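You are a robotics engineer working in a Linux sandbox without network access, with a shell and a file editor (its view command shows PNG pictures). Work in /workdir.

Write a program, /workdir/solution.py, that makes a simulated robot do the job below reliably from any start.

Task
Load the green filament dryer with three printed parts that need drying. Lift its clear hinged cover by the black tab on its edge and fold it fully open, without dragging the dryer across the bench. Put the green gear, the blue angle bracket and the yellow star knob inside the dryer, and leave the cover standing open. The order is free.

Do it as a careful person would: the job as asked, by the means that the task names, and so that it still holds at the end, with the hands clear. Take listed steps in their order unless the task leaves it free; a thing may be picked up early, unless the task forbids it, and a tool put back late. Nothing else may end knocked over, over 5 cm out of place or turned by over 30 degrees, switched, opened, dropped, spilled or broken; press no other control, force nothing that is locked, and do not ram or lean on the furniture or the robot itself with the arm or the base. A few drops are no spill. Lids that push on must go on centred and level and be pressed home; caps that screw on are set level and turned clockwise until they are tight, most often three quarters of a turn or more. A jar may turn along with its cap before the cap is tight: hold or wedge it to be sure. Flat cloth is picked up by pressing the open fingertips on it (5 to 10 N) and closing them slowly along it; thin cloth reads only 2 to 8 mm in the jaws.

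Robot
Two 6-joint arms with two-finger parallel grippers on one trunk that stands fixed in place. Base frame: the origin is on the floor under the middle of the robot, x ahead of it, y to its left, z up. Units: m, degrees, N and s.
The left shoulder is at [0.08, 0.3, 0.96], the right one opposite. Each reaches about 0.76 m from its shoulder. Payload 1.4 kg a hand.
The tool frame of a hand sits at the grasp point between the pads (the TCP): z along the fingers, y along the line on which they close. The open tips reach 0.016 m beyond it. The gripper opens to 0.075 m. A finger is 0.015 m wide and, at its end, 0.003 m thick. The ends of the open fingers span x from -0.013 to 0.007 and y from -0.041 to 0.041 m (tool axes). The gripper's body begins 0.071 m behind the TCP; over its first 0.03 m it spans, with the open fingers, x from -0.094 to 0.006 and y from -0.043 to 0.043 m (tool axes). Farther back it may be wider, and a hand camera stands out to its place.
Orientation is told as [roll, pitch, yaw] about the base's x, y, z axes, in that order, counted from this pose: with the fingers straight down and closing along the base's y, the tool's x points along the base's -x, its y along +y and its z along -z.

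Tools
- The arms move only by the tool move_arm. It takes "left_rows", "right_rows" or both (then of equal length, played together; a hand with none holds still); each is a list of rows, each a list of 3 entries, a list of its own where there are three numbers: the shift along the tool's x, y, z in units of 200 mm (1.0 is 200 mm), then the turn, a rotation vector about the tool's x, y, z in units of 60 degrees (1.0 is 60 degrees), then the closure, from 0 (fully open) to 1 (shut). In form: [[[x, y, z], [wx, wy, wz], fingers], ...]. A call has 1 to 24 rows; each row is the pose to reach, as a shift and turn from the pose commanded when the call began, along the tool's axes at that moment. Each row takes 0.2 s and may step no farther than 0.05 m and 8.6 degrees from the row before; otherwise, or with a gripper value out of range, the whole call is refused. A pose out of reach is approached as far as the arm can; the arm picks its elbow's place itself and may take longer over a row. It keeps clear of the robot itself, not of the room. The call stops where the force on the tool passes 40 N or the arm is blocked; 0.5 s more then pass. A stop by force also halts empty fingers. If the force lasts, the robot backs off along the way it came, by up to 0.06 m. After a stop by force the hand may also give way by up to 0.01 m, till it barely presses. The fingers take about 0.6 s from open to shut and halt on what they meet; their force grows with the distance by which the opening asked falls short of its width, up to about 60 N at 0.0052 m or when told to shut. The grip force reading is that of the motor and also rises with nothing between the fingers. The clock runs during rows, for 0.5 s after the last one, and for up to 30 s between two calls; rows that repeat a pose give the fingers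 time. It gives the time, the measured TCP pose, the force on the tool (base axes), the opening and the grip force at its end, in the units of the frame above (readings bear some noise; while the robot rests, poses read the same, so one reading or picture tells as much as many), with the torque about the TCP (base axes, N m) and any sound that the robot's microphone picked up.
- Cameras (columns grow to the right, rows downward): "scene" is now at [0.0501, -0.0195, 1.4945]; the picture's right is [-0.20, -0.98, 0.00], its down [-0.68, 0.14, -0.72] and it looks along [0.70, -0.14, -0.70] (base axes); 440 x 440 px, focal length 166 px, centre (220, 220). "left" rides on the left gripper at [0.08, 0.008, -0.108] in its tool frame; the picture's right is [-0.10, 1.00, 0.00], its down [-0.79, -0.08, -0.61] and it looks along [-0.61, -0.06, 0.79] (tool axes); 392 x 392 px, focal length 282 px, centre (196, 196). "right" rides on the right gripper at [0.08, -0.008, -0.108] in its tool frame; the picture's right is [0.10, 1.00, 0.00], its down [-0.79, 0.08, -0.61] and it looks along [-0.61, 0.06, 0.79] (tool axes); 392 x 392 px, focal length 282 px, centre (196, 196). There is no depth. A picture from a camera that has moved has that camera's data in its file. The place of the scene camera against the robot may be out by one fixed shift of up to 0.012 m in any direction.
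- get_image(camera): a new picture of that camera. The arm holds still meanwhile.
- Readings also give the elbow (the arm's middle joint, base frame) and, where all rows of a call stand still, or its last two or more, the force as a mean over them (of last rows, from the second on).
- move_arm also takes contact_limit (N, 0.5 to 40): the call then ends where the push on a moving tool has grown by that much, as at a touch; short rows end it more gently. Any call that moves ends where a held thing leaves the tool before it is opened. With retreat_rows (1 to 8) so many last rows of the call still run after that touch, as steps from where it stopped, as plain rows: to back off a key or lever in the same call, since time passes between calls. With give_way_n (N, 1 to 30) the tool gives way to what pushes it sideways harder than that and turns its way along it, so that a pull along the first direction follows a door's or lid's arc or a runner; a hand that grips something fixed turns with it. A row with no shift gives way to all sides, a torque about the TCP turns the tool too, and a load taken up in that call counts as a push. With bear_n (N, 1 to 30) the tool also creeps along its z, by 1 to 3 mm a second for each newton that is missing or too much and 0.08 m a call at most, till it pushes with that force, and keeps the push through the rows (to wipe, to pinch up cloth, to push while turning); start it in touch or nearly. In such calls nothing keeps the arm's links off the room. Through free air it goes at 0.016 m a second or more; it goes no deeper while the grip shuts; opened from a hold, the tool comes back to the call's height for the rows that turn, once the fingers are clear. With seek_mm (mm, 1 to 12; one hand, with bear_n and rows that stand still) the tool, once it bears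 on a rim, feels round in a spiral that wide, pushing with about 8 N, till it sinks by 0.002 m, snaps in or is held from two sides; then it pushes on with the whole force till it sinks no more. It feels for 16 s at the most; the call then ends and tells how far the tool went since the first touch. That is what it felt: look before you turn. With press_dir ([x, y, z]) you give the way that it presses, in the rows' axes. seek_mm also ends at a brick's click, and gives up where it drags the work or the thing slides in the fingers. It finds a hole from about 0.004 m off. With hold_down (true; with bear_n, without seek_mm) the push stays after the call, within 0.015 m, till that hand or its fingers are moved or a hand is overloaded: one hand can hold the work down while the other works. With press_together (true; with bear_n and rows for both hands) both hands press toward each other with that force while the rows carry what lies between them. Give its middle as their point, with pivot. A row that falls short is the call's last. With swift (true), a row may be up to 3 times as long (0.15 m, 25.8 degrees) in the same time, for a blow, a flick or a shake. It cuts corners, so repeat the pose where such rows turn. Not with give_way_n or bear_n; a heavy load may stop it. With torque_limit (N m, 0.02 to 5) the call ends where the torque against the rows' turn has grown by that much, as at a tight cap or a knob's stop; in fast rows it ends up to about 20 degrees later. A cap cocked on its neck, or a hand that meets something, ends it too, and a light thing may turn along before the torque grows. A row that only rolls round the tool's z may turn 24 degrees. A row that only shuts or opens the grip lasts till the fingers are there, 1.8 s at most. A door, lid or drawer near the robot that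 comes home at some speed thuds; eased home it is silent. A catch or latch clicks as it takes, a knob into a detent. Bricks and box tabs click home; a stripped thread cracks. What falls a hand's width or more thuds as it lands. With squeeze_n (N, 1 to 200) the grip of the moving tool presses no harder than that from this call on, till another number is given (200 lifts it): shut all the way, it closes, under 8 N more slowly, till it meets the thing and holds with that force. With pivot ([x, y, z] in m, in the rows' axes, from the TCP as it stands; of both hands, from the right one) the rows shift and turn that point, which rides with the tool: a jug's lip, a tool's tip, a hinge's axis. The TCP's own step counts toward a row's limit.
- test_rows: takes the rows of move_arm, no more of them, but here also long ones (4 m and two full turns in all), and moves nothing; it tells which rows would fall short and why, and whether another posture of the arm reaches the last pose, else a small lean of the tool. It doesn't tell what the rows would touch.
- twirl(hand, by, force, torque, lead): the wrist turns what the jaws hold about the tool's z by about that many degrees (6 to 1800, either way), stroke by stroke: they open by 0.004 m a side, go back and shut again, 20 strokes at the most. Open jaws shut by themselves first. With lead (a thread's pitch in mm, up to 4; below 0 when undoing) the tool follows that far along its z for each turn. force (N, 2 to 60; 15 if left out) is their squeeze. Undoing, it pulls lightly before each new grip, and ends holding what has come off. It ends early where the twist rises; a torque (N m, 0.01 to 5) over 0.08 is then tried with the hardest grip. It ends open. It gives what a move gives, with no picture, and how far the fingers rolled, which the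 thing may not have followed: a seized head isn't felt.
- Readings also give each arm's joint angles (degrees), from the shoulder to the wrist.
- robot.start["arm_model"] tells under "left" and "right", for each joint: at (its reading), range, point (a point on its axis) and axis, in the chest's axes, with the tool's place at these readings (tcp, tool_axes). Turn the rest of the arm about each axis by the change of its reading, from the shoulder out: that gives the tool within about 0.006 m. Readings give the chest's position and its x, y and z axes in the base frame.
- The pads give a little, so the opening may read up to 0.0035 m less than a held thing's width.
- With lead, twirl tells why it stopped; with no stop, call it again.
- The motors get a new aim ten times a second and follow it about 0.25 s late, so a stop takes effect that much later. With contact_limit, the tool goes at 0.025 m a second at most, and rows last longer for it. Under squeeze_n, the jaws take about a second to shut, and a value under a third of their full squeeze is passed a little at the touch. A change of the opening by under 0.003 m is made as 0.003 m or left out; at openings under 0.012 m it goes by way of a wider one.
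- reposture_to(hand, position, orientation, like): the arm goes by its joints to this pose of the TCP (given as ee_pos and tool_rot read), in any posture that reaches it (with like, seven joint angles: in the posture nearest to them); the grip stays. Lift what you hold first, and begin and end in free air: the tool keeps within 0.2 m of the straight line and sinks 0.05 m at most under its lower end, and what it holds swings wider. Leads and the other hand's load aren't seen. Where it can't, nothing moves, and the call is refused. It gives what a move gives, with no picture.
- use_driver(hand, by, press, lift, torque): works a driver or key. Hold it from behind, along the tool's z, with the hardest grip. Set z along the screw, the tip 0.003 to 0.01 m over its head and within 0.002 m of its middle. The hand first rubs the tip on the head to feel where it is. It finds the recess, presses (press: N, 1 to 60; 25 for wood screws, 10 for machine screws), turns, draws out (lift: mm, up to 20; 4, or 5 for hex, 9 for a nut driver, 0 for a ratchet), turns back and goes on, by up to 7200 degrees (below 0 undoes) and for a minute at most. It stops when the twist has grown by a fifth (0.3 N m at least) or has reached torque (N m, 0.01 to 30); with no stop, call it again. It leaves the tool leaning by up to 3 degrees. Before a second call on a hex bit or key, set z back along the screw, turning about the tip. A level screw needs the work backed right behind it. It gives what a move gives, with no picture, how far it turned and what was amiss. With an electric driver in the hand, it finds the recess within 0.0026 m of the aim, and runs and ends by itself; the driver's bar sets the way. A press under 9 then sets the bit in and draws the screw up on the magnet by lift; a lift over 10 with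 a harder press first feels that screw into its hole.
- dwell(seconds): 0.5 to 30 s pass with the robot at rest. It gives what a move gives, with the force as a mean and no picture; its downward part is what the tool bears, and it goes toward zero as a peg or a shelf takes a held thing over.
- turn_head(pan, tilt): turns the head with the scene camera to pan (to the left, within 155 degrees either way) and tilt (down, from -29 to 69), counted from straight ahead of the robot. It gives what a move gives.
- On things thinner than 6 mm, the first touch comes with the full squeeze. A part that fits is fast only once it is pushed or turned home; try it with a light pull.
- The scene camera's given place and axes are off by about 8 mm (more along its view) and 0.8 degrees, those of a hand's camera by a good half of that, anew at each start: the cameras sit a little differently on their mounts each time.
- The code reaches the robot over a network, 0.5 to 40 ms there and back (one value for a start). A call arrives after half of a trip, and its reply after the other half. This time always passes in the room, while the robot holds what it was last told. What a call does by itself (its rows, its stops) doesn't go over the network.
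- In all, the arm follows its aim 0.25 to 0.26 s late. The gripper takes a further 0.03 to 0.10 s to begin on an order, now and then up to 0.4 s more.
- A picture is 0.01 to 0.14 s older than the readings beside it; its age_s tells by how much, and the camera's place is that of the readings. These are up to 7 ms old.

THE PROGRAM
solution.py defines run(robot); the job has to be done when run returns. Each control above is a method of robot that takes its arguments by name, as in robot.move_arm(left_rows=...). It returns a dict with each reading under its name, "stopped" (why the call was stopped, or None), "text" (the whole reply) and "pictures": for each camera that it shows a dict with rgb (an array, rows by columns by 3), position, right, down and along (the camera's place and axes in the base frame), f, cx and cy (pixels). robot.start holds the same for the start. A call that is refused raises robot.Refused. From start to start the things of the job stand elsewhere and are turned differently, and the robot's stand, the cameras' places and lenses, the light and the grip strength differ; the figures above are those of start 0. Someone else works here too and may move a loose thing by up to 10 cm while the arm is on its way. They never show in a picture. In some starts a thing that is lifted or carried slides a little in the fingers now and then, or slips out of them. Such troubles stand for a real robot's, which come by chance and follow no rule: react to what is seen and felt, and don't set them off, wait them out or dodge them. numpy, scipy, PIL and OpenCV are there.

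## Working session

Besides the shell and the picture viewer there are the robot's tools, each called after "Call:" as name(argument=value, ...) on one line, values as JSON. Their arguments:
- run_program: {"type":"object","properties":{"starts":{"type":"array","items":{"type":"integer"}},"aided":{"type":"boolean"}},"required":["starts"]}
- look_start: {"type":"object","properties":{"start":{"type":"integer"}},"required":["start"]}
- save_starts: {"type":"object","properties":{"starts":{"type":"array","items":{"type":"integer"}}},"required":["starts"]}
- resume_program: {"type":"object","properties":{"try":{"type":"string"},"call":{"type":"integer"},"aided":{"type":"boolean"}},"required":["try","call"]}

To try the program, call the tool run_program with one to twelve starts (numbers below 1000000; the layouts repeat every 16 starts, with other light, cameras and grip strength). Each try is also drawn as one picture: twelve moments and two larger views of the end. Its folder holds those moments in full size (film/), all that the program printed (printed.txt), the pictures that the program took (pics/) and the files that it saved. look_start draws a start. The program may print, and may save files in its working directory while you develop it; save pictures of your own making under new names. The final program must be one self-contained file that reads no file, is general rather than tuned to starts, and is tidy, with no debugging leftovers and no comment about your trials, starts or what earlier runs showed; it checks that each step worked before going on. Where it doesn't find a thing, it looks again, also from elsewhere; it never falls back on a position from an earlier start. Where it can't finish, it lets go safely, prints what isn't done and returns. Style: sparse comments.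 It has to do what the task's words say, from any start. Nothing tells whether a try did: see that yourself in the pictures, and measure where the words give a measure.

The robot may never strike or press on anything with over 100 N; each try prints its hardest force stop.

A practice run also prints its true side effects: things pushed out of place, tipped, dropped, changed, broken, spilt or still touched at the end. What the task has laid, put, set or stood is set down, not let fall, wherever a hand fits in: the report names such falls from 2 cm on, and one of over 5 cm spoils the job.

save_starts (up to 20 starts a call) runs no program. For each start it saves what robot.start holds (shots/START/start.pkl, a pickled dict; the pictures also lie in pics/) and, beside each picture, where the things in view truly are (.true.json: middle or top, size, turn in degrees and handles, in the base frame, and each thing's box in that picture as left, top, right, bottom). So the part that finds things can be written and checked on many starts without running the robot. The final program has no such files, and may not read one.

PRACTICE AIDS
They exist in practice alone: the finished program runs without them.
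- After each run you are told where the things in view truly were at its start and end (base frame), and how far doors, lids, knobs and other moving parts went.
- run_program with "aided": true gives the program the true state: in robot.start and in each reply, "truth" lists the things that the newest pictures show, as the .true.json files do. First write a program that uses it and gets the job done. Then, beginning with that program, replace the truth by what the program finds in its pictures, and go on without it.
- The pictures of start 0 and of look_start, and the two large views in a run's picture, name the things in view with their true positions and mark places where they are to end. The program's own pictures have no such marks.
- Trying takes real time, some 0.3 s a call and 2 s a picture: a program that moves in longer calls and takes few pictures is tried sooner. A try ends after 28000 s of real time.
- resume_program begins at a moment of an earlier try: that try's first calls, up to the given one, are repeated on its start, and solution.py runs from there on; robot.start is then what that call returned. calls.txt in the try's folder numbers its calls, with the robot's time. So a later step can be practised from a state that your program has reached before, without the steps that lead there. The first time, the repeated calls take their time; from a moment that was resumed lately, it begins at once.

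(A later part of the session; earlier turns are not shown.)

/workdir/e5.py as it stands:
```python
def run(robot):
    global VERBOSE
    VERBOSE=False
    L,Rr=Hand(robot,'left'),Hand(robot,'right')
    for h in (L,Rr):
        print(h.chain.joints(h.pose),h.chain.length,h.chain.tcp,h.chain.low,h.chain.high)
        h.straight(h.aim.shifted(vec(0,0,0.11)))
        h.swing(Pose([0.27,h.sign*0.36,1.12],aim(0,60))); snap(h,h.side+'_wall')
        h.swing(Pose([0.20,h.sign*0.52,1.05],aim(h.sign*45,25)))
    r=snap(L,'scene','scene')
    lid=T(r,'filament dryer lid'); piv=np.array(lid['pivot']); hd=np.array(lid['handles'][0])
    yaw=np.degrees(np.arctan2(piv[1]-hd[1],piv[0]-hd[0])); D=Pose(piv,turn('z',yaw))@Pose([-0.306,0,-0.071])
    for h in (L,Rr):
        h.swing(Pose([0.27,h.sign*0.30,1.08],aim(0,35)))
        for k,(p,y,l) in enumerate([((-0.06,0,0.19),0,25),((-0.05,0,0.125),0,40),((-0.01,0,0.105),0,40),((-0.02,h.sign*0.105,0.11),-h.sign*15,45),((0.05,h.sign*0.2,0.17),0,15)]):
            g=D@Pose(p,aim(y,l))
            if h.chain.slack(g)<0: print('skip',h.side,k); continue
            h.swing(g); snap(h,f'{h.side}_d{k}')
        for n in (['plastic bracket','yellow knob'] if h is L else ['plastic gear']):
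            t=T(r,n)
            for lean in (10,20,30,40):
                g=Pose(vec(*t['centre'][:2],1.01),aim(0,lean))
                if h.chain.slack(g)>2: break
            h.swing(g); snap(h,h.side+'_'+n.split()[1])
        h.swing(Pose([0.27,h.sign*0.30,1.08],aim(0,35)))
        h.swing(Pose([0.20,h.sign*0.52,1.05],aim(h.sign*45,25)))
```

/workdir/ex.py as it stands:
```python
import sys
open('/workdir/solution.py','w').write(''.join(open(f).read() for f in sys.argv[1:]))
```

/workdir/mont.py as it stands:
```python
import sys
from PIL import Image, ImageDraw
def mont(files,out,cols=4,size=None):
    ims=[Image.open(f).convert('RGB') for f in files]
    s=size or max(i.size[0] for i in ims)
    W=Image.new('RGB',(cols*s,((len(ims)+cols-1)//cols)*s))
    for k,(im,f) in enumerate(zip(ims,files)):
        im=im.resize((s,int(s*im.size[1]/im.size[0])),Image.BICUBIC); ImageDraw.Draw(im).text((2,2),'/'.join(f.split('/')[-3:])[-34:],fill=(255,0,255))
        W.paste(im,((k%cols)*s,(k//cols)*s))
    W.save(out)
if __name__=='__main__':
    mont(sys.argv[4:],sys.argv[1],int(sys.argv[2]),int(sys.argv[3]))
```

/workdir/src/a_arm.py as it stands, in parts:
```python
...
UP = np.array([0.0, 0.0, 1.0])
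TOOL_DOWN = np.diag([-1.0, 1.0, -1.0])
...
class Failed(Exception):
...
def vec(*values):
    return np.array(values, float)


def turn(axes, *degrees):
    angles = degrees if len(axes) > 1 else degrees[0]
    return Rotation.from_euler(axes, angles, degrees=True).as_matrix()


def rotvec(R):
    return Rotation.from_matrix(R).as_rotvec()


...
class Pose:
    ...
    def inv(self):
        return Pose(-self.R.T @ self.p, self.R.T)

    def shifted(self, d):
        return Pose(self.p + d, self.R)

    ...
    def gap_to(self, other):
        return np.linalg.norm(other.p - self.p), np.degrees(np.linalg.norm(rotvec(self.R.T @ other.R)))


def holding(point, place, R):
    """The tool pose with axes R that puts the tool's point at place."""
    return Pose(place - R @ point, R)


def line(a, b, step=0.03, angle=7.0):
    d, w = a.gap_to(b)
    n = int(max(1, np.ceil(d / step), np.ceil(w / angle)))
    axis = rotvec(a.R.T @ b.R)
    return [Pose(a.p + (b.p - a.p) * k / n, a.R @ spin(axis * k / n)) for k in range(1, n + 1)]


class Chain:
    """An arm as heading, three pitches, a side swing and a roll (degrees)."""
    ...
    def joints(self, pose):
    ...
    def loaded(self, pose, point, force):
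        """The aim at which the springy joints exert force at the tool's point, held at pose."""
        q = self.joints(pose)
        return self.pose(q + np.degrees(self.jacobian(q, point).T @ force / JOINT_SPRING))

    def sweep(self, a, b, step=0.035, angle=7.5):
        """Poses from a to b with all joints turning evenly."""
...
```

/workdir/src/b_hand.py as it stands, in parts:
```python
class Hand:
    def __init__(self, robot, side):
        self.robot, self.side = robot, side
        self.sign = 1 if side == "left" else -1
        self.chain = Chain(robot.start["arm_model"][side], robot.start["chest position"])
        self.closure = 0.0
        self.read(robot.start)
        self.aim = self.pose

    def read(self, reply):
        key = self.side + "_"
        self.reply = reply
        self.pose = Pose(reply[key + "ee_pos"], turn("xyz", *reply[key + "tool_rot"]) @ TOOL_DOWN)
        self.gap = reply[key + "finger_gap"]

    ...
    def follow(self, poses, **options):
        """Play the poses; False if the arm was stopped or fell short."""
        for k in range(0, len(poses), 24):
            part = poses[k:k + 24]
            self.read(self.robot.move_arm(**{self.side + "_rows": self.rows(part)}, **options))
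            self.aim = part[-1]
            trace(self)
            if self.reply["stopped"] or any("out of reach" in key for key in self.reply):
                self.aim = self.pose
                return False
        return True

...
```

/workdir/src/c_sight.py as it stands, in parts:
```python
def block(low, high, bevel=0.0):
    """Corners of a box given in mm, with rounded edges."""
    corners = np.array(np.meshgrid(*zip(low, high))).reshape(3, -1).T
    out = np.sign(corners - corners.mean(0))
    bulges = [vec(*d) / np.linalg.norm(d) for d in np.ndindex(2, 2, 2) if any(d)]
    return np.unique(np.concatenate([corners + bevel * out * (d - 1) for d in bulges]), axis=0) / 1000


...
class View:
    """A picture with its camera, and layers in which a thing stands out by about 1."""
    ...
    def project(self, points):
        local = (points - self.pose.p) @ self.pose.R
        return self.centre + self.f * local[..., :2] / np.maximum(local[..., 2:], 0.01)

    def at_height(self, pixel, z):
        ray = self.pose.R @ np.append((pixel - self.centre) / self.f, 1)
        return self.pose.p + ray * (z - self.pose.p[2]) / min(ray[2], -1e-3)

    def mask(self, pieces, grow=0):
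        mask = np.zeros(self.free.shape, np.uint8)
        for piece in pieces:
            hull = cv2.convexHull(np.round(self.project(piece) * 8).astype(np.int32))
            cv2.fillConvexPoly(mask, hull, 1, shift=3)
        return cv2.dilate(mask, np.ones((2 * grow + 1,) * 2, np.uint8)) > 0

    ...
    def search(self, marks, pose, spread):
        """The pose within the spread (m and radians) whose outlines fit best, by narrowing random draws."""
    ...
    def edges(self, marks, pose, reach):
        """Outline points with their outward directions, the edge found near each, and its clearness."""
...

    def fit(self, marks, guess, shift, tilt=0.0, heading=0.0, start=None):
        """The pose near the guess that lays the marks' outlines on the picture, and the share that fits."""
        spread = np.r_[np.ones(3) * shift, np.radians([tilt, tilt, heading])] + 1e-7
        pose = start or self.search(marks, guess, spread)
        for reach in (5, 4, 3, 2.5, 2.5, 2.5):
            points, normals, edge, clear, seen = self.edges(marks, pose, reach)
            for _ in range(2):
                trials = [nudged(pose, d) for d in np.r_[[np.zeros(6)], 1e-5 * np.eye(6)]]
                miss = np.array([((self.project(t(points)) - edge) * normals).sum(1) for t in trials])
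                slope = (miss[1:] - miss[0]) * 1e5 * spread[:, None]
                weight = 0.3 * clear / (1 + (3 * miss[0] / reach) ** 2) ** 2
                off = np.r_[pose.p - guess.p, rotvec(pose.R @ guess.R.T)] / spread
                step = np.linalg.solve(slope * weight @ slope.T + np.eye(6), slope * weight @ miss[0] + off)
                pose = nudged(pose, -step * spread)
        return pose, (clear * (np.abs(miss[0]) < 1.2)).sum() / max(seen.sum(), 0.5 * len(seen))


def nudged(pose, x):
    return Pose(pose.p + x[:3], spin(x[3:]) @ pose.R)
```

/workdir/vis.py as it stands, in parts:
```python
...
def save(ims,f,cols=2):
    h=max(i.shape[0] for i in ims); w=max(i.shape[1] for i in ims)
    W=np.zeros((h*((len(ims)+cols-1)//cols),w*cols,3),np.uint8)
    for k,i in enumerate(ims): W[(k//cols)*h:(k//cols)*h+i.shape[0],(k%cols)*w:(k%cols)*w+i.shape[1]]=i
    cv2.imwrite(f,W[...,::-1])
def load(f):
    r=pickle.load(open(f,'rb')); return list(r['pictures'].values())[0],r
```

```bash
cd /workdir && git init -q 2>/dev/null; mv src/c_sight.py src/b_sight.py && rm src/b_hand.py && sed -i 's/c_sight/b_sight/' lib.py && cat > src/c_models.py <<'E'


# Finger sections in mm: height along the tool's z, front and back edge in x, thickness.
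FINGER = [(16, 5.5, -7, 3), (8, 5.5, -13, 5), (-8, 5.5, -25, 8), (-25, 5.5, -45, 15), (-42, 5.5, -94, 22), (-62, 6, -94, 23)]

# The dryer's frame sits under the middle of its front face, x to the back; the cover's on the hinge.
BODY = [block((0, -125, 2.7), (44, 125, 70), 5.5), block((44, -125, 2.7), (304, 125, 70), 3)]
DISPLAY = block((-1, -32.6, 20.3), (-1, 49, 39.1))
SWITCH = block((-9.1, 83.4, 15), (-1.8, 98.6, 44.7))
HINGE = vec(0.304, 0, 0.070)
TAB = block((-284.5, -28, 8.7), (-259, 28, 17), 2)
WELL_FLOOR = 0.030


def fingers(gap):
    pieces = []
    for side in (1, -1):
        rings = [vec([front, 0, z], [back, 0, z], [front, thick, z], [back, 3, z]) for z, front, back, thick in FINGER]
        rings = [(ring / 1000 + (0, gap / 2, 0)) * (1, side, 1) for ring in rings]
        pieces += [np.r_[a, b] for a, b in zip(rings, rings[1:])]
    return pieces


def cover(angle):
    return Pose(HINGE, turn("y", angle))


def dryer_marks(shut):
    marks = [("olive", BODY, 200), ("light", [DISPLAY], 80), ("red", [SWITCH], 40)]
    return marks + [("dark", [cover(0)(TAB)], 80)] if shut else marks
E
cat > src/d_hand.py <<'E'


class Hand:
    """An arm driven in true places: its joint readings are corrected by their estimated offsets."""

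    def __init__(self, robot, side):
        self.robot, self.side = robot, side
        self.sign = 1 if side == "left" else -1
        self.chain = Chain(robot.start["arm_model"][side], robot.start["chest position"])
        self.offsets = np.zeros(6)
        self.closure = 0.0
        self.read(robot.start)
        self.command = self.reading
        view = View(robot.start["pictures"][side])
        self.mount = self.told_mount = self.reading.inv() @ view.pose
        self.backdrop, self.calibrated = view.rgb, False

    def read(self, reply):
        key = self.side + "_"
        self.reading = Pose(reply[key + "ee_pos"], turn("xyz", *reply[key + "tool_rot"]) @ TOOL_DOWN)
        self.gap = reply[key + "finger_gap"]

    def corrected(self, pose, way=1):
        q = self.chain.joints(pose)
        return pose if q is None else self.chain.pose(q + way * self.offsets)

    @property
    def pose(self):
        return self.corrected(self.reading)

    @property
    def aim(self):
        return self.corrected(self.command)

    def slack(self, pose):
        return min(self.chain.slack(pose), self.chain.slack(self.corrected(pose, -1)))

    def follow(self, poses, **options):
        return play({self: poses}, **options)

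    def straight(self, goal, step=0.03, **options):
        return self.follow(line(self.aim, goal, step), **options)

    def swing(self, goal):
        return self.follow(self.chain.sweep(self.aim, goal) + [goal])

    def shift(self, goal, step=0.012, **options):
        """Go straight to the goal, aiming off by as much as the arm now trails its aim."""
        aim, pose = self.aim, self.pose
        return self.straight(Pose(goal.p + aim.p - pose.p, aim.R @ pose.R.T @ goal.R), step, **options)

    def settle(self, goal, within=0.002):
        for _ in range(4):
            distance, angle = self.pose.gap_to(goal)
            if distance < within and angle < 1.5:
                break
            if not self.shift(goal):
                return False
        return True

    def grip(self, gap, **options):
        self.closure = float(np.clip(1 - gap / 0.075, 0, 1))
        return self.follow([self.aim] * 2, **options)

    def calibrate(self, picture):
        """Find where the camera sits from the open fingers, which stay dark in every picture."""
        self.backdrop = np.maximum(self.backdrop, picture["rgb"])
        view = View(dict(picture, rgb=self.backdrop))
        view.pose = self.told_mount
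        view.free[view.mask(fingers(0.075)[3::5]) | (np.arange(len(view.free))[:, None] > 0.64 * len(view.free))] = 0
        tool, share = view.fit([("dark", fingers(0.075), 400)], Pose([0, 0, 0]), 0.005, 0.5, 0.5)
        if share > 0.6:
            self.mount = tool.inv() @ self.told_mount
        self.calibrated = share > 0.9

    def look(self):
        picture = self.robot.get_image(camera=self.side)["pictures"][self.side]
        if not self.calibrated and self.gap > 0.074:
            self.calibrate(picture)
        view = View(picture)
        self.reading = view.pose @ self.told_mount.inv()
        view.pose = self.pose @ self.mount
        view.free[view.mask([self.pose(piece) for piece in fingers(self.gap)], 3)] = 0
        view.free[int(0.72 * len(view.free)):] = 0
        return view


def play(paths, **options):
    """Move the hands through their poses together; False if the robot was stopped or fell short."""
    paths = {hand: [hand.corrected(pose, -1) for pose in poses] for hand, poses in paths.items()}
    for hand, poses in paths.items():
        paths[hand] = [step for a, b in zip([hand.command] + poses, poses) for step in line(a, b, 0.048, 8.4)]
    count = max(len(poses) for poses in paths.values())
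    for first in range(0, count, 24):
        rows = {}
        for hand, poses in paths.items():
            part = [poses[min(k, len(poses) - 1)] for k in range(first, min(first + 24, count))]
            steps = [hand.command.inv() @ pose for pose in part]
            rows[hand.side + "_rows"] = [
                [(step.p / 0.2).tolist(), (np.degrees(rotvec(step.R)) / 60).tolist(), hand.closure] for step in steps]
        reply = hand.robot.move_arm(**rows, **options)
        short = reply["stopped"] or any("out of reach" in key for key in reply)
        for hand, poses in paths.items():
            hand.read(reply)
            hand.command = hand.reading if short else poses[min(first + 24, len(poses)) - 1]
        if short:
            return False
    return True


class Survey:
    """Kalman estimate of the dryer's place on the bench and of both arms' joint offsets."""

    def __init__(self, hands, dryer):
        self.hands = hands
        self.state = np.r_[np.zeros(12), dryer.p[:2], dryer.yaw()]
        self.cov = np.diag(np.r_[[1.2, 1.2, 0.8, 1.5, 1.6, 2.5] * 2, 0.012, 0.012, 1.0] ** 2)
        for k, hand in enumerate(hands):
            hand.offsets = self.state[6 * k:6 * k + 6]

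    @staticmethod
    def place(state):
        return Pose([state[12], state[13], BENCH], turn("z", state[14]))

    @property
    def dryer(self):
        return self.place(self.state)

    def moved_to(self, dryer):
        self.state[12:] = *dryer.p[:2], dryer.yaw()
        self.cov[12:], self.cov[:, 12:] = 0, 0
        self.cov[12:, 12:] = np.diag(vec(0.02, 0.02, 3) ** 2)

    def update(self, hand, seen):
        """Take in the dryer's pose as this hand sees it; False if it does not agree with what is known."""
        q, k = hand.chain.joints(hand.reading), 6 * self.hands.index(hand)
        measured = seen.inv() @ hand.pose

        def miss(state):
            tool = self.place(state).inv() @ hand.chain.pose(q + state[k:k + 6])
            return np.r_[(measured.p - tool.p) / 0.002, np.degrees(rotvec(measured.R @ tool.R.T)) / 0.5]

        error = miss(self.state)
        slope = np.array([error - miss(self.state + d) for d in 1e-4 * np.eye(15)]).T * 1e4
        inverse = np.linalg.inv(slope @ self.cov @ slope.T + np.eye(6))
        if error @ inverse @ error > 35:
            return False
        gain = self.cov @ slope.T @ inverse
        self.state += gain @ error
        self.cov -= gain @ slope @ self.cov
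        return True
E
sed -i 's/^JOINT_SPRING.*/&\nBENCH = 0.85/' src/a_arm.py
python3 - <<'E'
s=open('/workdir/src/b_sight.py').read()
s=s.replace('''    def mask(self, pieces''','''    def spots(self, layer, level, z, smallest, largest):
        """Places at height z of the patches that stand out in a layer and are that wide, the clearest first."""
        image = self.layers[layer]
        count, labels, stats, middles = cv2.connectedComponentsWithStats(np.uint8(image * self.free > level))
        found = []
        for k in range(1, count):
            place = self.at_height(middles[k], z)
            depth = (place - self.pose.p) @ self.pose.R[:, 2]
            width = np.sqrt(stats[k, cv2.CC_STAT_AREA]) * depth / self.f
            if smallest < width < largest and 0.2 < place[0] < 0.9 and abs(place[1]) < 0.8:
                found.append((image[labels == k].mean() * np.sqrt(width), place))
        return [place for _, place in sorted(found, key=lambda item: -item[0])[:6]]

    def mask(self, pieces''')
open('/workdir/src/b_sight.py','w').write(s)
E
cat > lib.py <<'E'
import glob
from vis import *
for _f in sorted(glob.glob('/workdir/src/*.py')): exec(compile(open(_f).read(),_f,'exec'))
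STARTS=(0,1,3,4,6,7,9,10,13,14)
def T(r,n): return next((t for t in r.get('truth',[]) if t['name']==n),None)
def true_dryer(r):
    lid=T(r,'filament dryer lid'); piv=np.array(lid['pivot']); ax=lid['axis']; hd=np.array(lid['handles'][0])
    yaw=np.degrees(np.arctan2(piv[1]-hd[1],piv[0]-hd[0])); return Pose(piv,turn('z',yaw))@Pose([-0.304,0,-0.071])
def overlay(v,marks,pose,k=2,im=None,reach=2.5):
    if im is None: im=cv2.resize(v.rgb,None,fx=k,fy=k,interpolation=cv2.INTER_CUBIC)
    P,n,e,c,seen=v.edges(marks,pose,reach); px=v.project(pose(P))
    for a,b,w,s,nn in zip(px,e,c,seen,n):
        if s<0.5: continue
        ok=w>0.5 and abs((a-b)@nn)<1.2
        cv2.circle(im,tuple(np.int32(((a+.5)*k-.5)*16)),14,(255,0,255) if ok else (0,255,255),-1,cv2.LINE_AA,4)
    return im
E
cat > m1.py <<'E'
from lib import *
import time
VENTS=block((100,-75,30),(245,75,30))
ims=[]
for s in STARTS:
    p,r=load(f'runs/009_start{s}/scene.pkl'); v=View(p); D=true_dryer(r); t=time.time()
    out=[]
    for sp in v.spots('red',0.8,BENCH+0.03,0.008,0.035):
        g=Pose(sp-SWITCH.mean(0)); pose,sc=v.fit(dryer_marks(True),g,vec(.012,.012,0),0,10); out.append((sc,pose))
    out.sort(key=lambda a:-a[0]); pose=out[0][1]
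    print(s,[round(float(o[0]),2) for o in out],((pose.p-D.p)*1000).round(1),round(pose.yaw()-D.yaw(),1),round(time.time()-t,1))
    if s in(0,3,7,13):
        k=4 if p['f']<300 else 3; im=overlay(v,dryer_marks(True),pose,k); c=(v.project(pose([.15,0,.05]))*k).astype(int); ims.append(im[c[1]-240:c[1]+260,c[0]-250:c[0]+250])
save(ims,'pics/m.png',2)
E
python3 m1.py; python3 -c "
import pickle; st=pickle.load(open('/workdir/shots/7/start.pkl','rb')); print(list(st), list(st['pictures']), list(st['pictures']['left']))"
```

```text
0 [0.83, 0.34, 0.28, 0.19, 0.09, 0.03] [-12.1  14.    0.2] -0.8 1.9
1 [0.84, 0.3, 0.27, 0.26] [30.8  8.9  0.2] -0.7 1.0
3 [0.96, 0.35, 0.19] [0.6 7.1 0.1] 0.4 0.8
4 [0.91, 0.29, 0.28, 0.21, 0.07] [8.4 6.7 0.2] 0.1 1.3
6 [0.94, 0.34, 0.31, 0.21, 0.12] [0.7 1.3 0.2] 0.3 1.4
7 [0.84, 0.24, 0.23, 0.16, 0.15, 0.08] [-2.7  4.2  0.1] 0.4 1.6
9 [0.97, 0.37, 0.27, 0.19] [  9.4 -12.2   0.2] 0.5 1.0
10 [0.95, 0.3, 0.22] [-11.    4.    0.1] -0.1 0.7
13 [0.91, 0.31, 0.29, 0.17] [7.8 0.8 0.2] -0.6 0.9
14 [0.73, 0.26, 0.23, 0.15, 0.12] [-8.4 -1.8  0.2] -0.3 1.3
['stopped', 'text', 'clock', 'left_ee_pos', 'left_tool_rot', 'left_wrist_force', 'left_moment', 'left_finger_gap', 'left_grasp_force', 'left_joint angles', 'left_elbow', 'right_ee_pos', 'right_tool_rot', 'right_wrist_force', 'right_moment', 'right_finger_gap', 'right_grasp_force', 'right_joint angles', 'right_elbow', 'chest position', 'chest axes', 'pictures', 'arm_model'] ['scene', 'right', 'left'] ['position', 'right', 'down', 'along', 'f', 'cx', 'cy', 'age_s', 'rgb']
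```

View /workdir/pics/m.png

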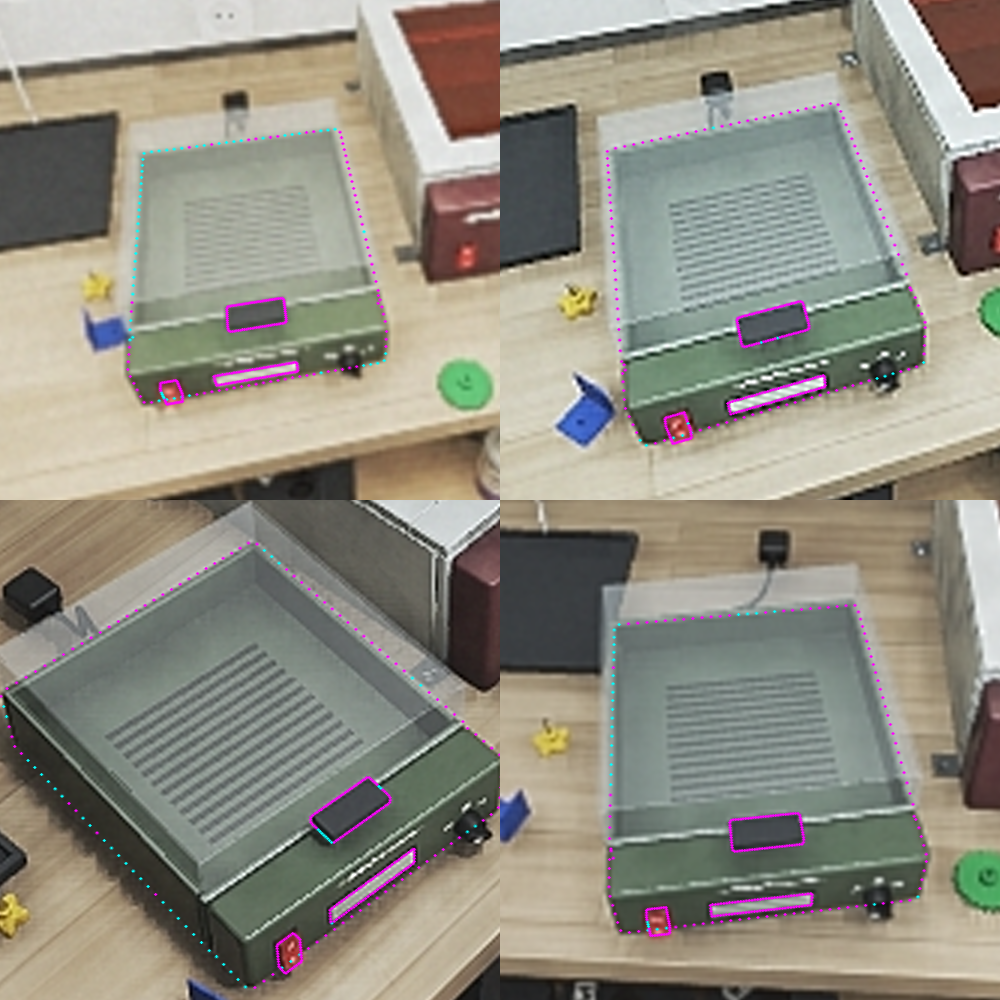

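```bash
cd /workdir && sed -i 's/0.012, 0.012, 1.0\] \*\* 2/0.014, 0.014, 0.8] ** 2/' src/d_hand.py && cat > src/f_cover.py <<'E'


PINCH = vec(-0.003, 0, 0.008)  # tool point that holds the tab
CORNER = vec(0.004, 0, 0.015)  # lowest corner of a leaning hand's fingertips
TIP = vec(0, 0, 0.016)
TAB_SIDE = vec(-0.277, 0, 0.013)
TAB_FACE = vec(-0.276, 0, 0.0087)
FULLY_OPEN = 98.0


class Cover:
    """Opens the cover: one hand holds the dryer down while the other works the tab."""

    def __init__(self, room):
        self.room = room
        top = room.dryer(cover(FULLY_OPEN)(TAB_FACE))
        self.puller, self.holder = sorted(room.hands, key=lambda hand: np.linalg.norm(top - hand.chain.base))
        self.bearing = None

    def angle_of(self, point, on_cover):
        """The cover's angle at which its point comes nearest to a place."""
        x, _, z = self.room.dryer.inv()(point) - HINGE
        return np.degrees(np.arctan2(z, -x) - np.arctan2(on_cover[2], -on_cover[0]))

    def on_tab(self, dryer, angle):
        lean = np.interp(angle, [0, 15, 30, 60, 82], [42, 45, 60, 88, 106])
        return holding(PINCH, dryer(cover(angle)(TAB_SIDE)), dryer.R @ aim(0, lean))

    def pressing(self, force):
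        return self.holder.chain.loaded(self.bearing, CORNER, -force * UP)

    def hold_down(self):
        hand, room = self.holder, self.room
        spot = vec(0.020, hand.sign * 0.100, 0.070)
        R = aim(-hand.sign * 25, 45, -hand.sign * 8)
        room.face_dryer(hand)
        hand.swing(room.dryer @ holding(CORNER, spot + vec(-0.04, 0, 0.045), R))
        dryer = room.sight_dryer(hand, spot)
        hand.closure = 1.0
        hand.swing(dryer @ holding(CORNER, spot + 0.02 * UP, R))
        hand.settle(dryer @ holding(CORNER, spot + 0.008 * UP, R), 0.003)
        hand.shift(dryer @ holding(CORNER, spot - 0.004 * UP, R), 0.005)
        self.bearing = hand.aim
        hand.straight(self.pressing(4), 0.006)

    def take_tab(self):
        hand, room = self.puller, self.room
        room.face_dryer(hand)
        hand.swing(self.on_tab(room.dryer, 0).shifted(room.dryer.R @ vec(-0.030, 0, 0.018)))
        for away in (vec(-0.012, 0, 0.007), vec(0, 0, 0)):
            dryer = room.sight_dryer(hand, cover(0)(TAB_SIDE))
            hand.settle(self.on_tab(dryer, 0).shifted(dryer.R @ away))
        hand.grip(0, squeeze_n=45)
        return abs(hand.gap - 0.056) < 0.004

    def unlatch(self):
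        hand, rest, start = self.puller, self.puller.aim, self.puller.pose(PINCH)
        for force in range(8, 37, 3):
            pull, press = hand.chain.loaded(rest, PINCH, force * UP), self.pressing(min(force, 26))
            moved = play({hand: line(hand.aim, pull, 0.01), self.holder: line(self.holder.aim, press, 0.015)})
            if not moved or hand.gap < 0.05:
                return False
            if (hand.pose(PINCH) - start)[2] > 0.018:
                return True
        return False

    def swing_up(self, start):
        hand, dryer = self.puller, self.room.dryer
        dryer = dryer.shifted(start - dryer(cover(0)(TAB_SIDE)))
        angles = np.arange(self.angle_of(hand.pose(PINCH), TAB_SIDE) + 2, 88, 3)
        arc = [self.on_tab(dryer, angle) for angle in angles]
        arc = arc[:next((k for k, pose in enumerate(arc) if hand.slack(pose) < 4), None)]
        hand.follow(line(hand.aim, arc[0], 0.01), squeeze_n=20)
        self.holder.straight(self.pressing(8), 0.015)
        hand.follow(arc[1:])
        return hand.gap > 0.05

    def let_go(self):
        hand = self.puller
        hand.grip(0.075)
        hand.straight(hand.aim.shifted(self.room.dryer.R @ vec(-0.055, 0, 0.012)), 0.015)

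    def at_tab(self, place):
        """The pose of shut fingertips at a place, pointing away from the shoulder for the longest reach."""
        chain = self.puller.chain
        x, y, _ = place - chain.base
        return holding(TIP, place, aim(np.degrees(np.arctan2(y, x)), 100))

    def see_tab(self, angle):
        """The cover's angle, and the dryer's pose that puts the tab where the hand sees it."""
        dryer = self.room.dryer
        tab = Pose(TAB_FACE)
        guess = dryer @ cover(angle) @ tab
        seen, share = self.puller.look().fit([("dark", [TAB - TAB_FACE], 120)], guess, 0.012, 2, 1)
        if share < 0.55:
            return None, None
        angle = self.angle_of(seen.p, TAB_FACE)
        return angle, dryer.shifted(seen.p - dryer(cover(angle)(TAB_FACE)))

    def fold_back(self, angle):
        hand, dryer = self.puller, self.room.dryer
        for attempt in range(4):
            back = self.at_tab(dryer(cover(angle)(TAB_FACE - 0.035 * UP)))
            hand.closure = 0.0
            hand.straight(back, 0.015)
            angle, dryer = self.see_tab(angle)
            print("angle", angle)
            if angle is None or angle > FULLY_OPEN - 2:
                return angle
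            hand.grip(0)
            hand.settle(self.at_tab(dryer(cover(angle)(TAB_FACE - 0.010 * UP))), 0.003)
            trim = hand.aim.p - hand.pose.p
            angles = np.linspace(angle, FULLY_OPEN + 0.5, int((FULLY_OPEN - angle) / 1.2) + 2)
            hand.follow([self.at_tab(dryer(cover(a)(TAB_FACE))).shifted(trim) for a in angles])
            angle = self.angle_of(hand.pose(TIP), TAB_FACE)
            hand.straight(self.at_tab(dryer(cover(angle)(TAB_FACE - 0.035 * UP))), 0.015)

    def open(self):
        self.hold_down()
        if not self.take_tab():
            raise Failed("tab")
        start = self.puller.pose(PINCH)
        if not self.unlatch():
            raise Failed("catch")
        self.swing_up(start)
        angle = self.angle_of(self.puller.pose(PINCH), TAB_SIDE)
        self.let_go()
        self.fold_back(angle)
        self.holder.straight(self.bearing.shifted(0.03 * UP), 0.015)
        self.room.park(self.holder)
        self.room.park(self.puller)
E
cat > src/e_room.py <<'E'


class Room:
    def __init__(self, robot):
        self.robot = robot
        self.hands = [Hand(robot, "left"), Hand(robot, "right")]
        self.survey = None
        self.shut = True

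    @property
    def dryer(self):
        return self.survey.dryer

    def ready(self, hand):
        return Pose([0.27, hand.sign * 0.30, 1.08], aim(0, 35))

    def park(self, hand):
        hand.swing(self.ready(hand))
        hand.swing(Pose([0.20, hand.sign * 0.52, 1.05], aim(hand.sign * 45, 25)))

    def scene(self):
        return View(self.robot.get_image(camera="scene")["pictures"]["scene"])

    def find_dryer(self, view, tilt=0.0):
        best, most = None, 0.55
        for spot in view.spots("red", 0.8, BENCH + 0.03, 0.008, 0.035):
            guess = Pose(spot - SWITCH.mean(0))
            pose, share = view.fit(dryer_marks(self.shut), guess, vec(0.012, 0.012, 0.003 * tilt), tilt, 10)
            if share > most:
                best, most = pose, share
        return best

    def start(self):
        play({hand: [hand.aim.shifted(0.11 * UP)] for hand in self.hands})
        play({hand: hand.chain.sweep(hand.aim, Pose([0.27, hand.sign * 0.36, 1.12], aim(0, 60))) for hand in self.hands})
        for hand in self.hands:
            hand.look()
        play({hand: hand.chain.sweep(hand.aim, Pose([0.20, hand.sign * 0.52, 1.05], aim(hand.sign * 45, 25))) for hand in self.hands})
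        self.survey = Survey(self.hands, self.find_dryer(self.scene()))

    def sight_dryer(self, hand, point=UP * 0):
        """The dryer's pose, placed so that its point lies where this hand sees it."""
        view = hand.look()
        seen, share = view.fit(dryer_marks(self.shut), self.dryer, 0.012, 2.5, 2.5)
        in_tool = hand.pose.inv() @ seen
        if share < 0.5 or not self.survey.update(hand, seen):
            raise Failed("dryer")
        return self.dryer.shifted((hand.pose @ in_tool)(point) - self.dryer(point))

    def face_dryer(self, hand):
        hand.swing(self.ready(hand))
        hand.swing(self.dryer @ Pose([-0.05, hand.sign * 0.02, 0.13], aim(0, 38)))
        self.sight_dryer(hand)
E
cat > dev.py <<'E'


import pickle, sys, traceback, time
np.set_printoptions(precision=4,suppress=True,linewidth=200)
LOGF=open('dev.txt','w')
def log(*a): print(*a,file=LOGF,flush=True)
def T(r,n): return next((t for t in r.get('truth',[]) if t['name']==n),None)
class Spy:
    def __init__(s,robot): s._r=robot; s.last=robot.start; s.n=0; s.pics=0
    def __getattr__(s,k):
        f=getattr(s._r,k)
        if k in('start','Refused'): return f
        def call(**kw):
            r=f(**kw); s.n+=1
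            if k=='get_image':
                s.pics+=1; pickle.dump({'pictures':r['pictures'],'truth':r.get('truth',[]),'state':{a:b for a,b in s.last.items() if a not in('pictures','truth','text','arm_model')},'side':kw['camera']},open(f'p{s.pics:03d}_{kw["camera"]}.pkl','wb'))
            else: s.last=r
            return r
        return call
def where(skip=2):
    return '>'.join(f.name for f in traceback.extract_stack()[:-skip] if f.name not in('<module>','run','follow','straight','play','_play','call','main') and 'solution' in f.filename)[-46:]
_play=play
def play(paths,**o):
    ok=_play(paths,**o)
    for h in paths:
        r=h.robot.last; lid=T(r,'filament dryer lid'); d=T(r,'filament dryer')
        extra=[(k,v) for k,v in r.items() if 'out of reach' in k or 'sound' in k or 'hear' in k]
        log(h.robot.n,h.side[0],r['clock'],where(),h.pose.p.round(3),'e',((h.pose.p-h.aim.p)*1000).round(0),'F',np.round(r[h.side+'_wrist_force']),'gap',h.gap,r[h.side+'_grasp_force'],r['stopped'] or '',extra or '',f"lid {lid['now']}" if lid else '',(d['centre'],d['yaw'],d['tilt']) if d else '')
    return ok
_fit=View.fit
def fit(v,marks,guess,*a,**k):
    pose,share=_fit(v,marks,guess,*a,**k); fit.n+=1
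    log('   fit',fit.n,where(),marks[0][0],'share %.2f'%share,'at',pose.p.round(4),'moved',((pose.p-guess.p)*1000).round(1),np.degrees(rotvec(pose.R@guess.R.T)).round(1))
    if share>0.35 or v.rgb.shape[0]==392:
        im=cv2.resize(v.rgb,None,fx=2,fy=2,interpolation=cv2.INTER_CUBIC)
        P,n,e,c,seen=v.edges(marks,pose,2.5); px=v.project(pose(P))
        for a,b,w,s,nn in zip(px,e,c,seen,n):
            if s>0.5: cv2.circle(im,tuple(np.int32(((a+.5)*2-.5)*16)),14,(255,0,255) if w>0.5 and abs((a-b)@nn)<1.2 else (0,255,255),-1,cv2.LINE_AA,4)
        cv2.imwrite(f'fit{fit.n:03d}.jpg',im[...,::-1])
    return pose,share
fit.n=0; View.fit=fit
_upd=Survey.update
def upd(s,h,seen):
    ok=_upd(s,h,seen); log('   survey',ok,h.offsets.round(1),s.state[12:].round(4)); return ok
Survey.update=upd
E
cat > e6.py <<'E'
def run(robot):
    room=Room(Spy(robot)); room.start(); Cover(room).open()
E
python3 ex.py src/*.py dev.py e6.py && python3 -c "import solution"
```

```text
(no output)
```

Call:
run_program(starts=[0], aided=true)

```text
start 0: the program crashed; ended at 16 s after 11 calls; force stops 0; side effects: none; picture: runs/010_start0/film.png
truly, at the start (base frame, m): filament dryer lid middle [0.57, 0.0, 0.955], turned to -0.0 degrees (shut 0.0, open 98.0); plastic gear middle [0.36, -0.196, 0.858], turned 153.0 degrees; filament dryer well top [0.575, 0.0, 0.88], turned -90.0 degrees; plastic bracket middle [0.495, 0.16, 0.868], turned 10.0 degrees; yellow knob middle [0.559, 0.177, 0.867], turned -5.0 degrees; filament dryer middle [0.553, 0.0, 0.885], turned -90.0 degrees; plywood blank middle [0.404, -0.31, 0.853], turned -91.0 degrees; plywood blank middle [0.404, -0.422, 0.853], turned -87.0 degrees; filament spool middle [0.469, 0.405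, 0.882], turned 157.0 degrees; filament dryer heat dial middle [0.391, -0.084, 0.878], turned to 0.0 degrees (shut 0.0, open 120.0); plywood blank middle [0.404, -0.534, 0.853], turned -93.0 degrees; laser engraver lid middle [0.707, -0.41, 0.987], turned to 0.0 degrees (shut 0.0, open 88.0)
truly, at the end (base frame, m): filament dryer lid middle [0.57, 0.0, 0.955], turned to -0.0 degrees (shut 0.0, open 98.0); plastic gear middle [0.36, -0.196, 0.858], turned 153.0 degrees; filament dryer well top [0.575, 0.0, 0.88], turned -90.0 degrees; plastic bracket middle [0.495, 0.16, 0.868], turned 10.0 degrees; yellow knob middle [0.559, 0.177, 0.867], turned -5.0 degrees; filament dryer middle [0.553, 0.0, 0.885], turned -90.0 degrees; filament dryer heat dial middle [0.391, -0.084, 0.878], turned to 0.0 degrees (shut 0.0, open 120.0); filament dryer switch middle [0.394, 0.09, 0.882], turned to -7.0 degrees (shut -7.0, open 7.0); plywood blank middle [0.404, -0.31, 0.853], turned -91.0 degrees; filament spool middle [0.469, 0.405, 0.882], turned 157.0 degrees
truly, parts that move: filament dryer lid turns from 0 (shut) to 98 (open) degrees: -0 at the start, -0 to -0 on the way, -0 at the end; filament dryer heat dial turns from 0 (shut) to 120 (open) degrees: 0 at the start, 0 to 0 on the way, 0 at the end; laser engraver lid turns from 0 (shut) to 88 (open) degrees: 0 at the start, 0 to 0 on the way, 0 at the end; laser engraver switch turns from -7 (shut) to 7 (open) degrees: -7 at the start, -7 to -7 on the way, -7 at the end; filament dryer switch turns from -7 (shut) to 7 (open) degrees: -7 at the start, -7 to -7 on the way, -7 at the end
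Traceback (most recent call last):
  File "solution.py", line 709, in run
    room=Room(Spy(robot)); room.start(); Cover(room).open()
                                         ~~~~~~~~~~~~~~~~^^
  File "solution.py", line 650, in open
    self.hold_down()
    ~~~~~~~~~~~~~~^^
  File "solution.py", line 569, in hold_down
    dryer = room.sight_dryer(hand, spot)
  File "solution.py", line 525, in sight_dryer
    raise Failed("dryer")
<run_path>.Failed: dryer
```

```bash
cd /workdir && cat runs/010_start0/dev.txt; python3 mont.py pics/m.png 3 520 runs/010_start0/fit*.jpg
```

```text
1 l 1.2 start [0.305 0.303 0.991] e [-1. -0. -4.] F [-1.  1. -3.] gap 0.075 0.0   lid -0.0 ([0.553, 0.0, 0.885], -90.0, 0)
1 r 1.2 start [ 0.303 -0.303  0.989] e [-3. -1. -5.] F [-2.  1. -4.] gap 0.075 0.0   lid -0.0 ([0.553, 0.0, 0.885], -90.0, 0)
2 l 3.7 start [0.269 0.359 1.121] e [-1. -1.  1.] F [ 2. -1.  1.] gap 0.075 0.1   lid -0.0 ([0.553, 0.0, 0.885], -90.0, 0)
2 r 3.7 start [ 0.27  -0.361  1.12 ] e [-0. -1.  0.] F [0. 2. 2.] gap 0.075 0.1   lid -0.0 ([0.553, 0.0, 0.885], -90.0, 0)
   fit 1 start>look>calibrate dark share 0.62 at [ 0.0036  0.002  -0.0037] moved [ 3.6  2.  -3.7] [ 0.1 -0.1 -0.1]
   fit 2 start>look>calibrate dark share 0.65 at [ 0.0066 -0.0048 -0.004 ] moved [ 6.6 -4.8 -4. ] [-0.1  0.   0.1]
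5 l 6.4 start [0.202 0.519 1.049] e [ 2. -1. -1.] F [ 0. -1. -2.] gap 0.075 0.0   lid -0.0 ([0.553, 0.0, 0.885], -90.0, 0)
5 r 6.4 start [ 0.201 -0.518  1.048] e [ 1.  2. -2.] F [-2.  3. -4.] gap 0.075 0.1   lid -0.0 ([0.553, 0.0, 0.885], -90.0, 0)
   fit 3 start>find_dryer olive share 0.33 at [0.5385 0.649  0.8501] moved [-26.7   0.8  -0. ] [  0.   -0.  -14.8]
   fit 4 start>find_dryer olive share 0.26 at [ 0.5094 -0.3297  0.8502] moved [ 16.5 -11.1   0. ] [ 0.   0.  -2.1]
   fit 5 start>find_dryer olive share 0.18 at [ 0.519  -0.6276  0.8501] moved [11.3  7.5 -0. ] [ 0.  -0.   6.4]
   fit 6 start>find_dryer olive share 0.83 at [0.39   0.0141 0.8502] moved [-1.4  1.7  0. ] [-0.  -0.  -0.7]
   fit 7 start>find_dryer olive share 0.08 at [ 0.8393 -0.62    0.8502] moved [10.1 12.5  0. ] [-0.   0.   6.9]
   fit 8 start>find_dryer olive share 0.06 at [ 0.8443 -0.577   0.8502] moved [ 15.4 -10.2   0. ] [-0.   0.  -7.4]
7 r 10.2 open>hold_down>face_dryer>swing [ 0.272 -0.3    1.08 ] e [ 2. -1.  0.] F [ 2. -1.  3.] gap 0.075 0.1   lid -0.0 ([0.553, 0.0, 0.885], -90.0, 0)
8 r 13.4 open>hold_down>face_dryer>swing [ 0.336 -0.007  0.978] e [-4. -2. -2.] F [-2. -4. -2.] gap 0.075 0.1   lid -0.0 ([0.553, 0.0, 0.885], -90.0, 0)
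   fit 9 old_down>face_dryer>sight_dryer>look>calibrate dark share 0.65 at [ 0.0066 -0.0048 -0.004 ] moved [ 6.6 -4.8 -4. ] [-0.1  0.   0.1]
   fit 10 open>hold_down>face_dryer>sight_dryer olive share 0.76 at [0.403  0.0093 0.8534] moved [13.1 -4.8  3.4] [ 3.5  0.  -2.2]
   survey True [ 0.7  0.3  0.1  1.  -1.1  2.6] [ 0.3986  0.0003 -0.5878]
10 r 15.9 open>hold_down>swing [ 0.372 -0.106  0.976] e [ 0. -1. -2.] F [4. 4. 2.] gap 0.075 0.0   lid -0.0 ([0.553, 0.0, 0.885], -90.0, 0)
   fit 11 open>hold_down>sight_dryer>look>calibrate dark share 0.65 at [ 0.0065 -0.0048 -0.0039] moved [ 6.5 -4.8 -3.9] [-0.1  0.   0.1]
   fit 12 open>hold_down>sight_dryer olive share 0.53 at [0.4049 0.012  0.8427] moved [ 6.3 11.7 -7.3] [2.  1.3 1.8]
   survey False [ 0.7  0.3  0.1  1.  -1.1  2.6] [ 0.3986  0.0003 -0.5878]
```

View /workdir/pics/m.png

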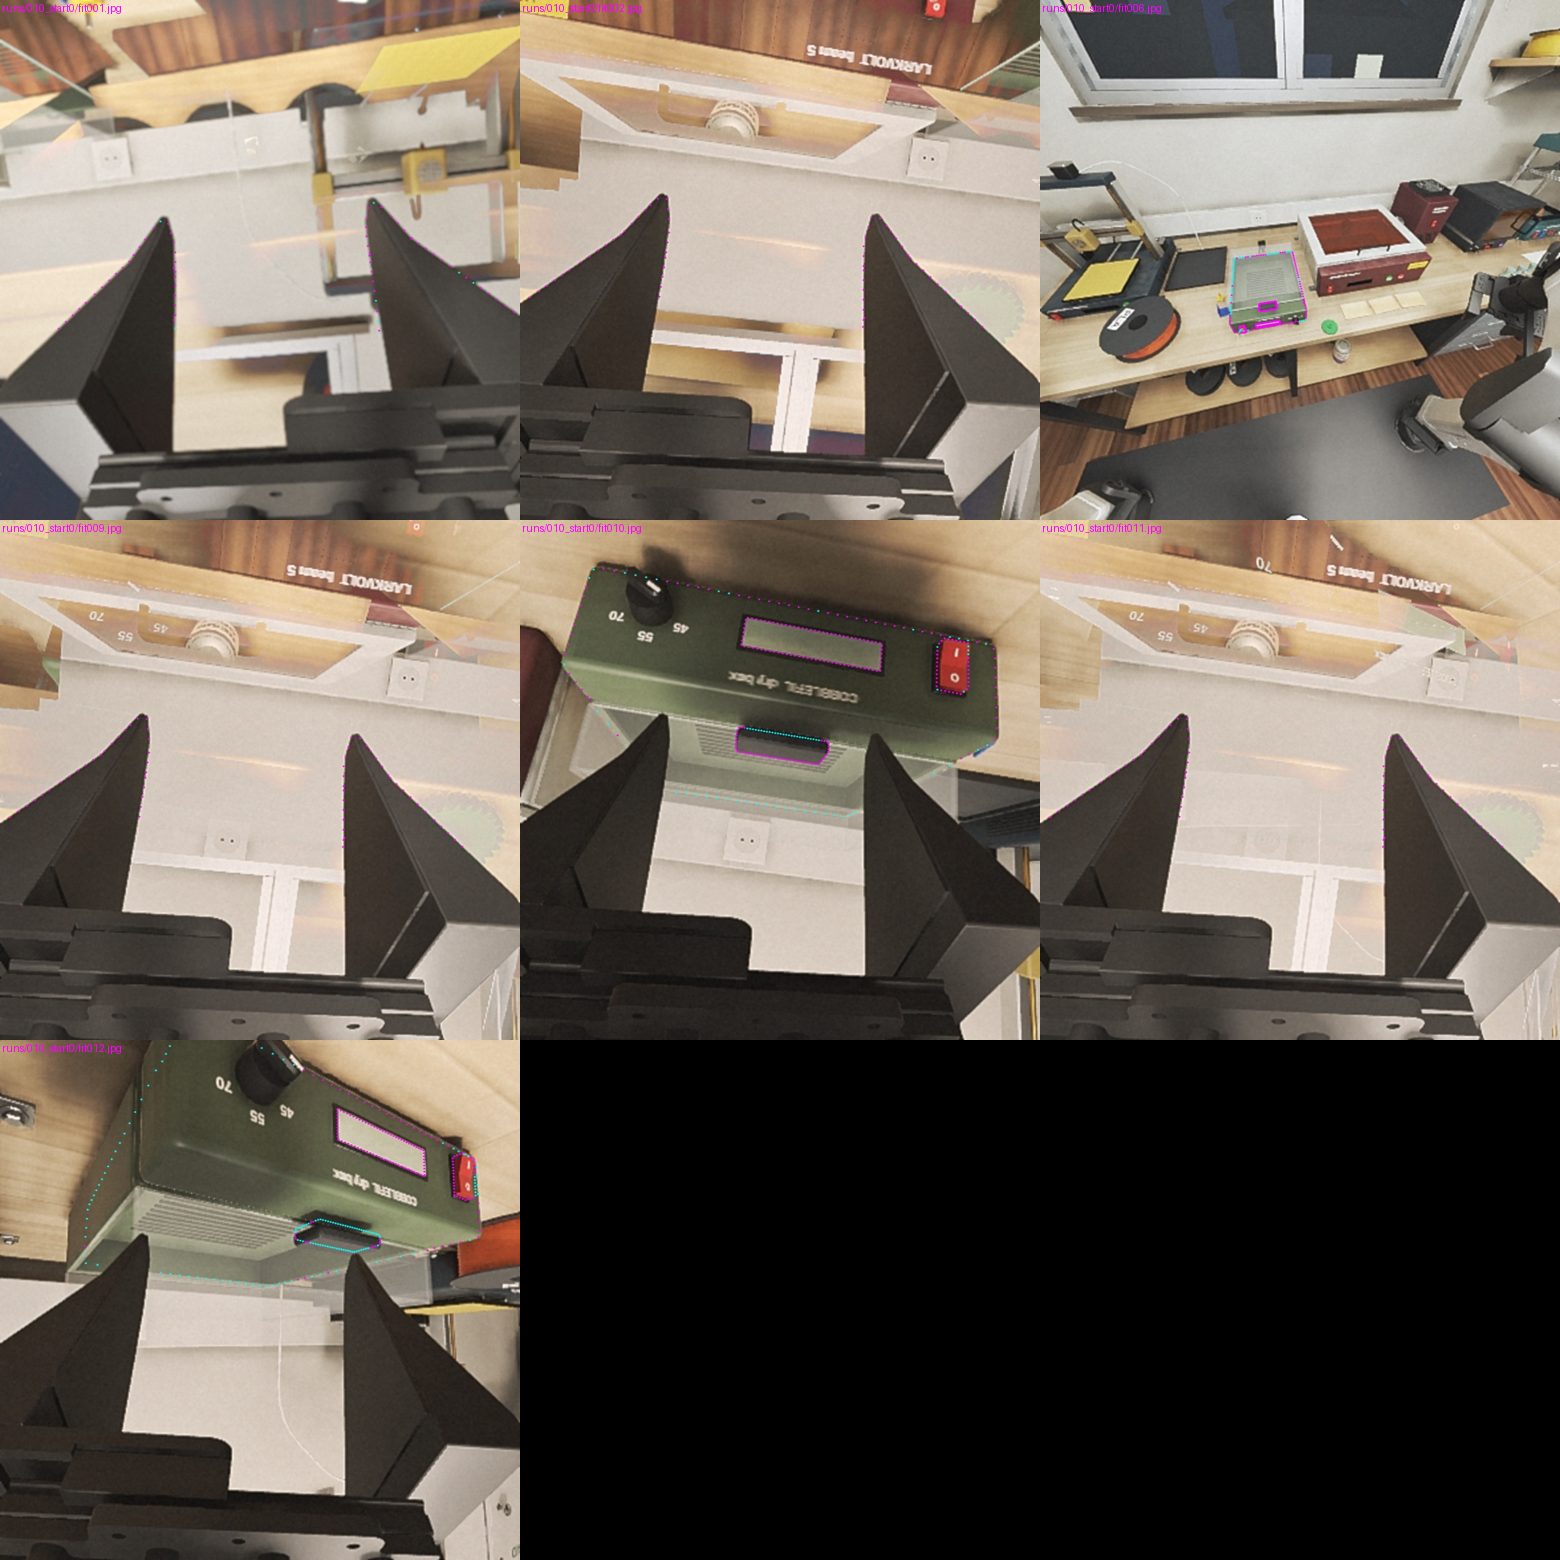

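```bash
cd /workdir && python3 - <<'E'
s=open('src/b_sight.py').read()
a=s.index('    def fit(self'); b=s.index('def nudged')
s=s[:a]+'''    def refine(self, marks, pose, guess, spread):
        for reach in (6, 4, 3, 2.5, 2.5, 2.5):
            points, normals, edge, clear, seen = self.edges(marks, pose, reach)
            for _ in range(2):
                trials = [nudged(pose, d) for d in np.r_[[np.zeros(6)], 1e-5 * np.eye(6)]]
                miss = np.array([((self.project(t(points)) - edge) * normals).sum(1) for t in trials])
                slope = (miss[1:] - miss[0]) * 1e5 * spread[:, None]
                weight = 0.3 * clear / (1 + (3 * miss[0] / reach) ** 2) ** 2
                off = np.r_[pose.p - guess.p, rotvec(pose.R @ guess.R.T)] / spread
                step = np.linalg.solve(slope * weight @ slope.T + np.eye(6), slope * weight @ miss[0] + off)
                pose = nudged(pose, -step * spread)
        return pose, (clear * (np.abs(miss[0]) < 1.2)).sum() / max(seen.sum(), 0.45 * len(seen))

    def fit(self, marks, guess, shift, tilt=0.0, heading=0.0, searches=(1.0, 0.4)):
        """The pose near the guess that lays the marks' outlines on the picture, and the share that fits."""
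        spread = np.r_[np.ones(3) * shift, np.radians([tilt, tilt, heading])] + 1e-7
        starts = [guess] + [self.search(marks, guess, spread * scale) for scale in searches]
        return max((self.refine(marks, start, guess, spread) for start in starts), key=lambda found: found[1])


'''+s[b:]
open('src/b_sight.py','w').write(s)
s=open('src/d_hand.py').read()
s=s.replace('''        view.free[view.mask(fingers(0.075)[3::5]) | (np.arange(len(view.free))[:, None] > 0.64 * len(view.free))] = 0
        tool, share = view.fit([("dark", fingers(0.075), 400)], Pose([0, 0, 0]), 0.005, 0.5, 0.5)
''','''        view.free[int(0.62 * len(view.free)):] = 0
        ends = [piece for piece in fingers(0.075) if piece[:, 2].min() > -0.03]
        tool, share = view.fit([("dark", ends, 300)], Pose([0, 0, 0]), 0.005, 0.5, 0.5)
''').replace('share > 0.9','share > 0.85')
open('src/d_hand.py','w').write(s)
s=open('src/e_room.py').read()
s=s.replace("0.003 * tilt), tilt, 10)","0.003 * tilt), tilt, 10, [1])")
open('src/e_room.py','w').write(s)
E
python3 ex.py src/*.py dev.py e6.py
```

```text
(no output)
```

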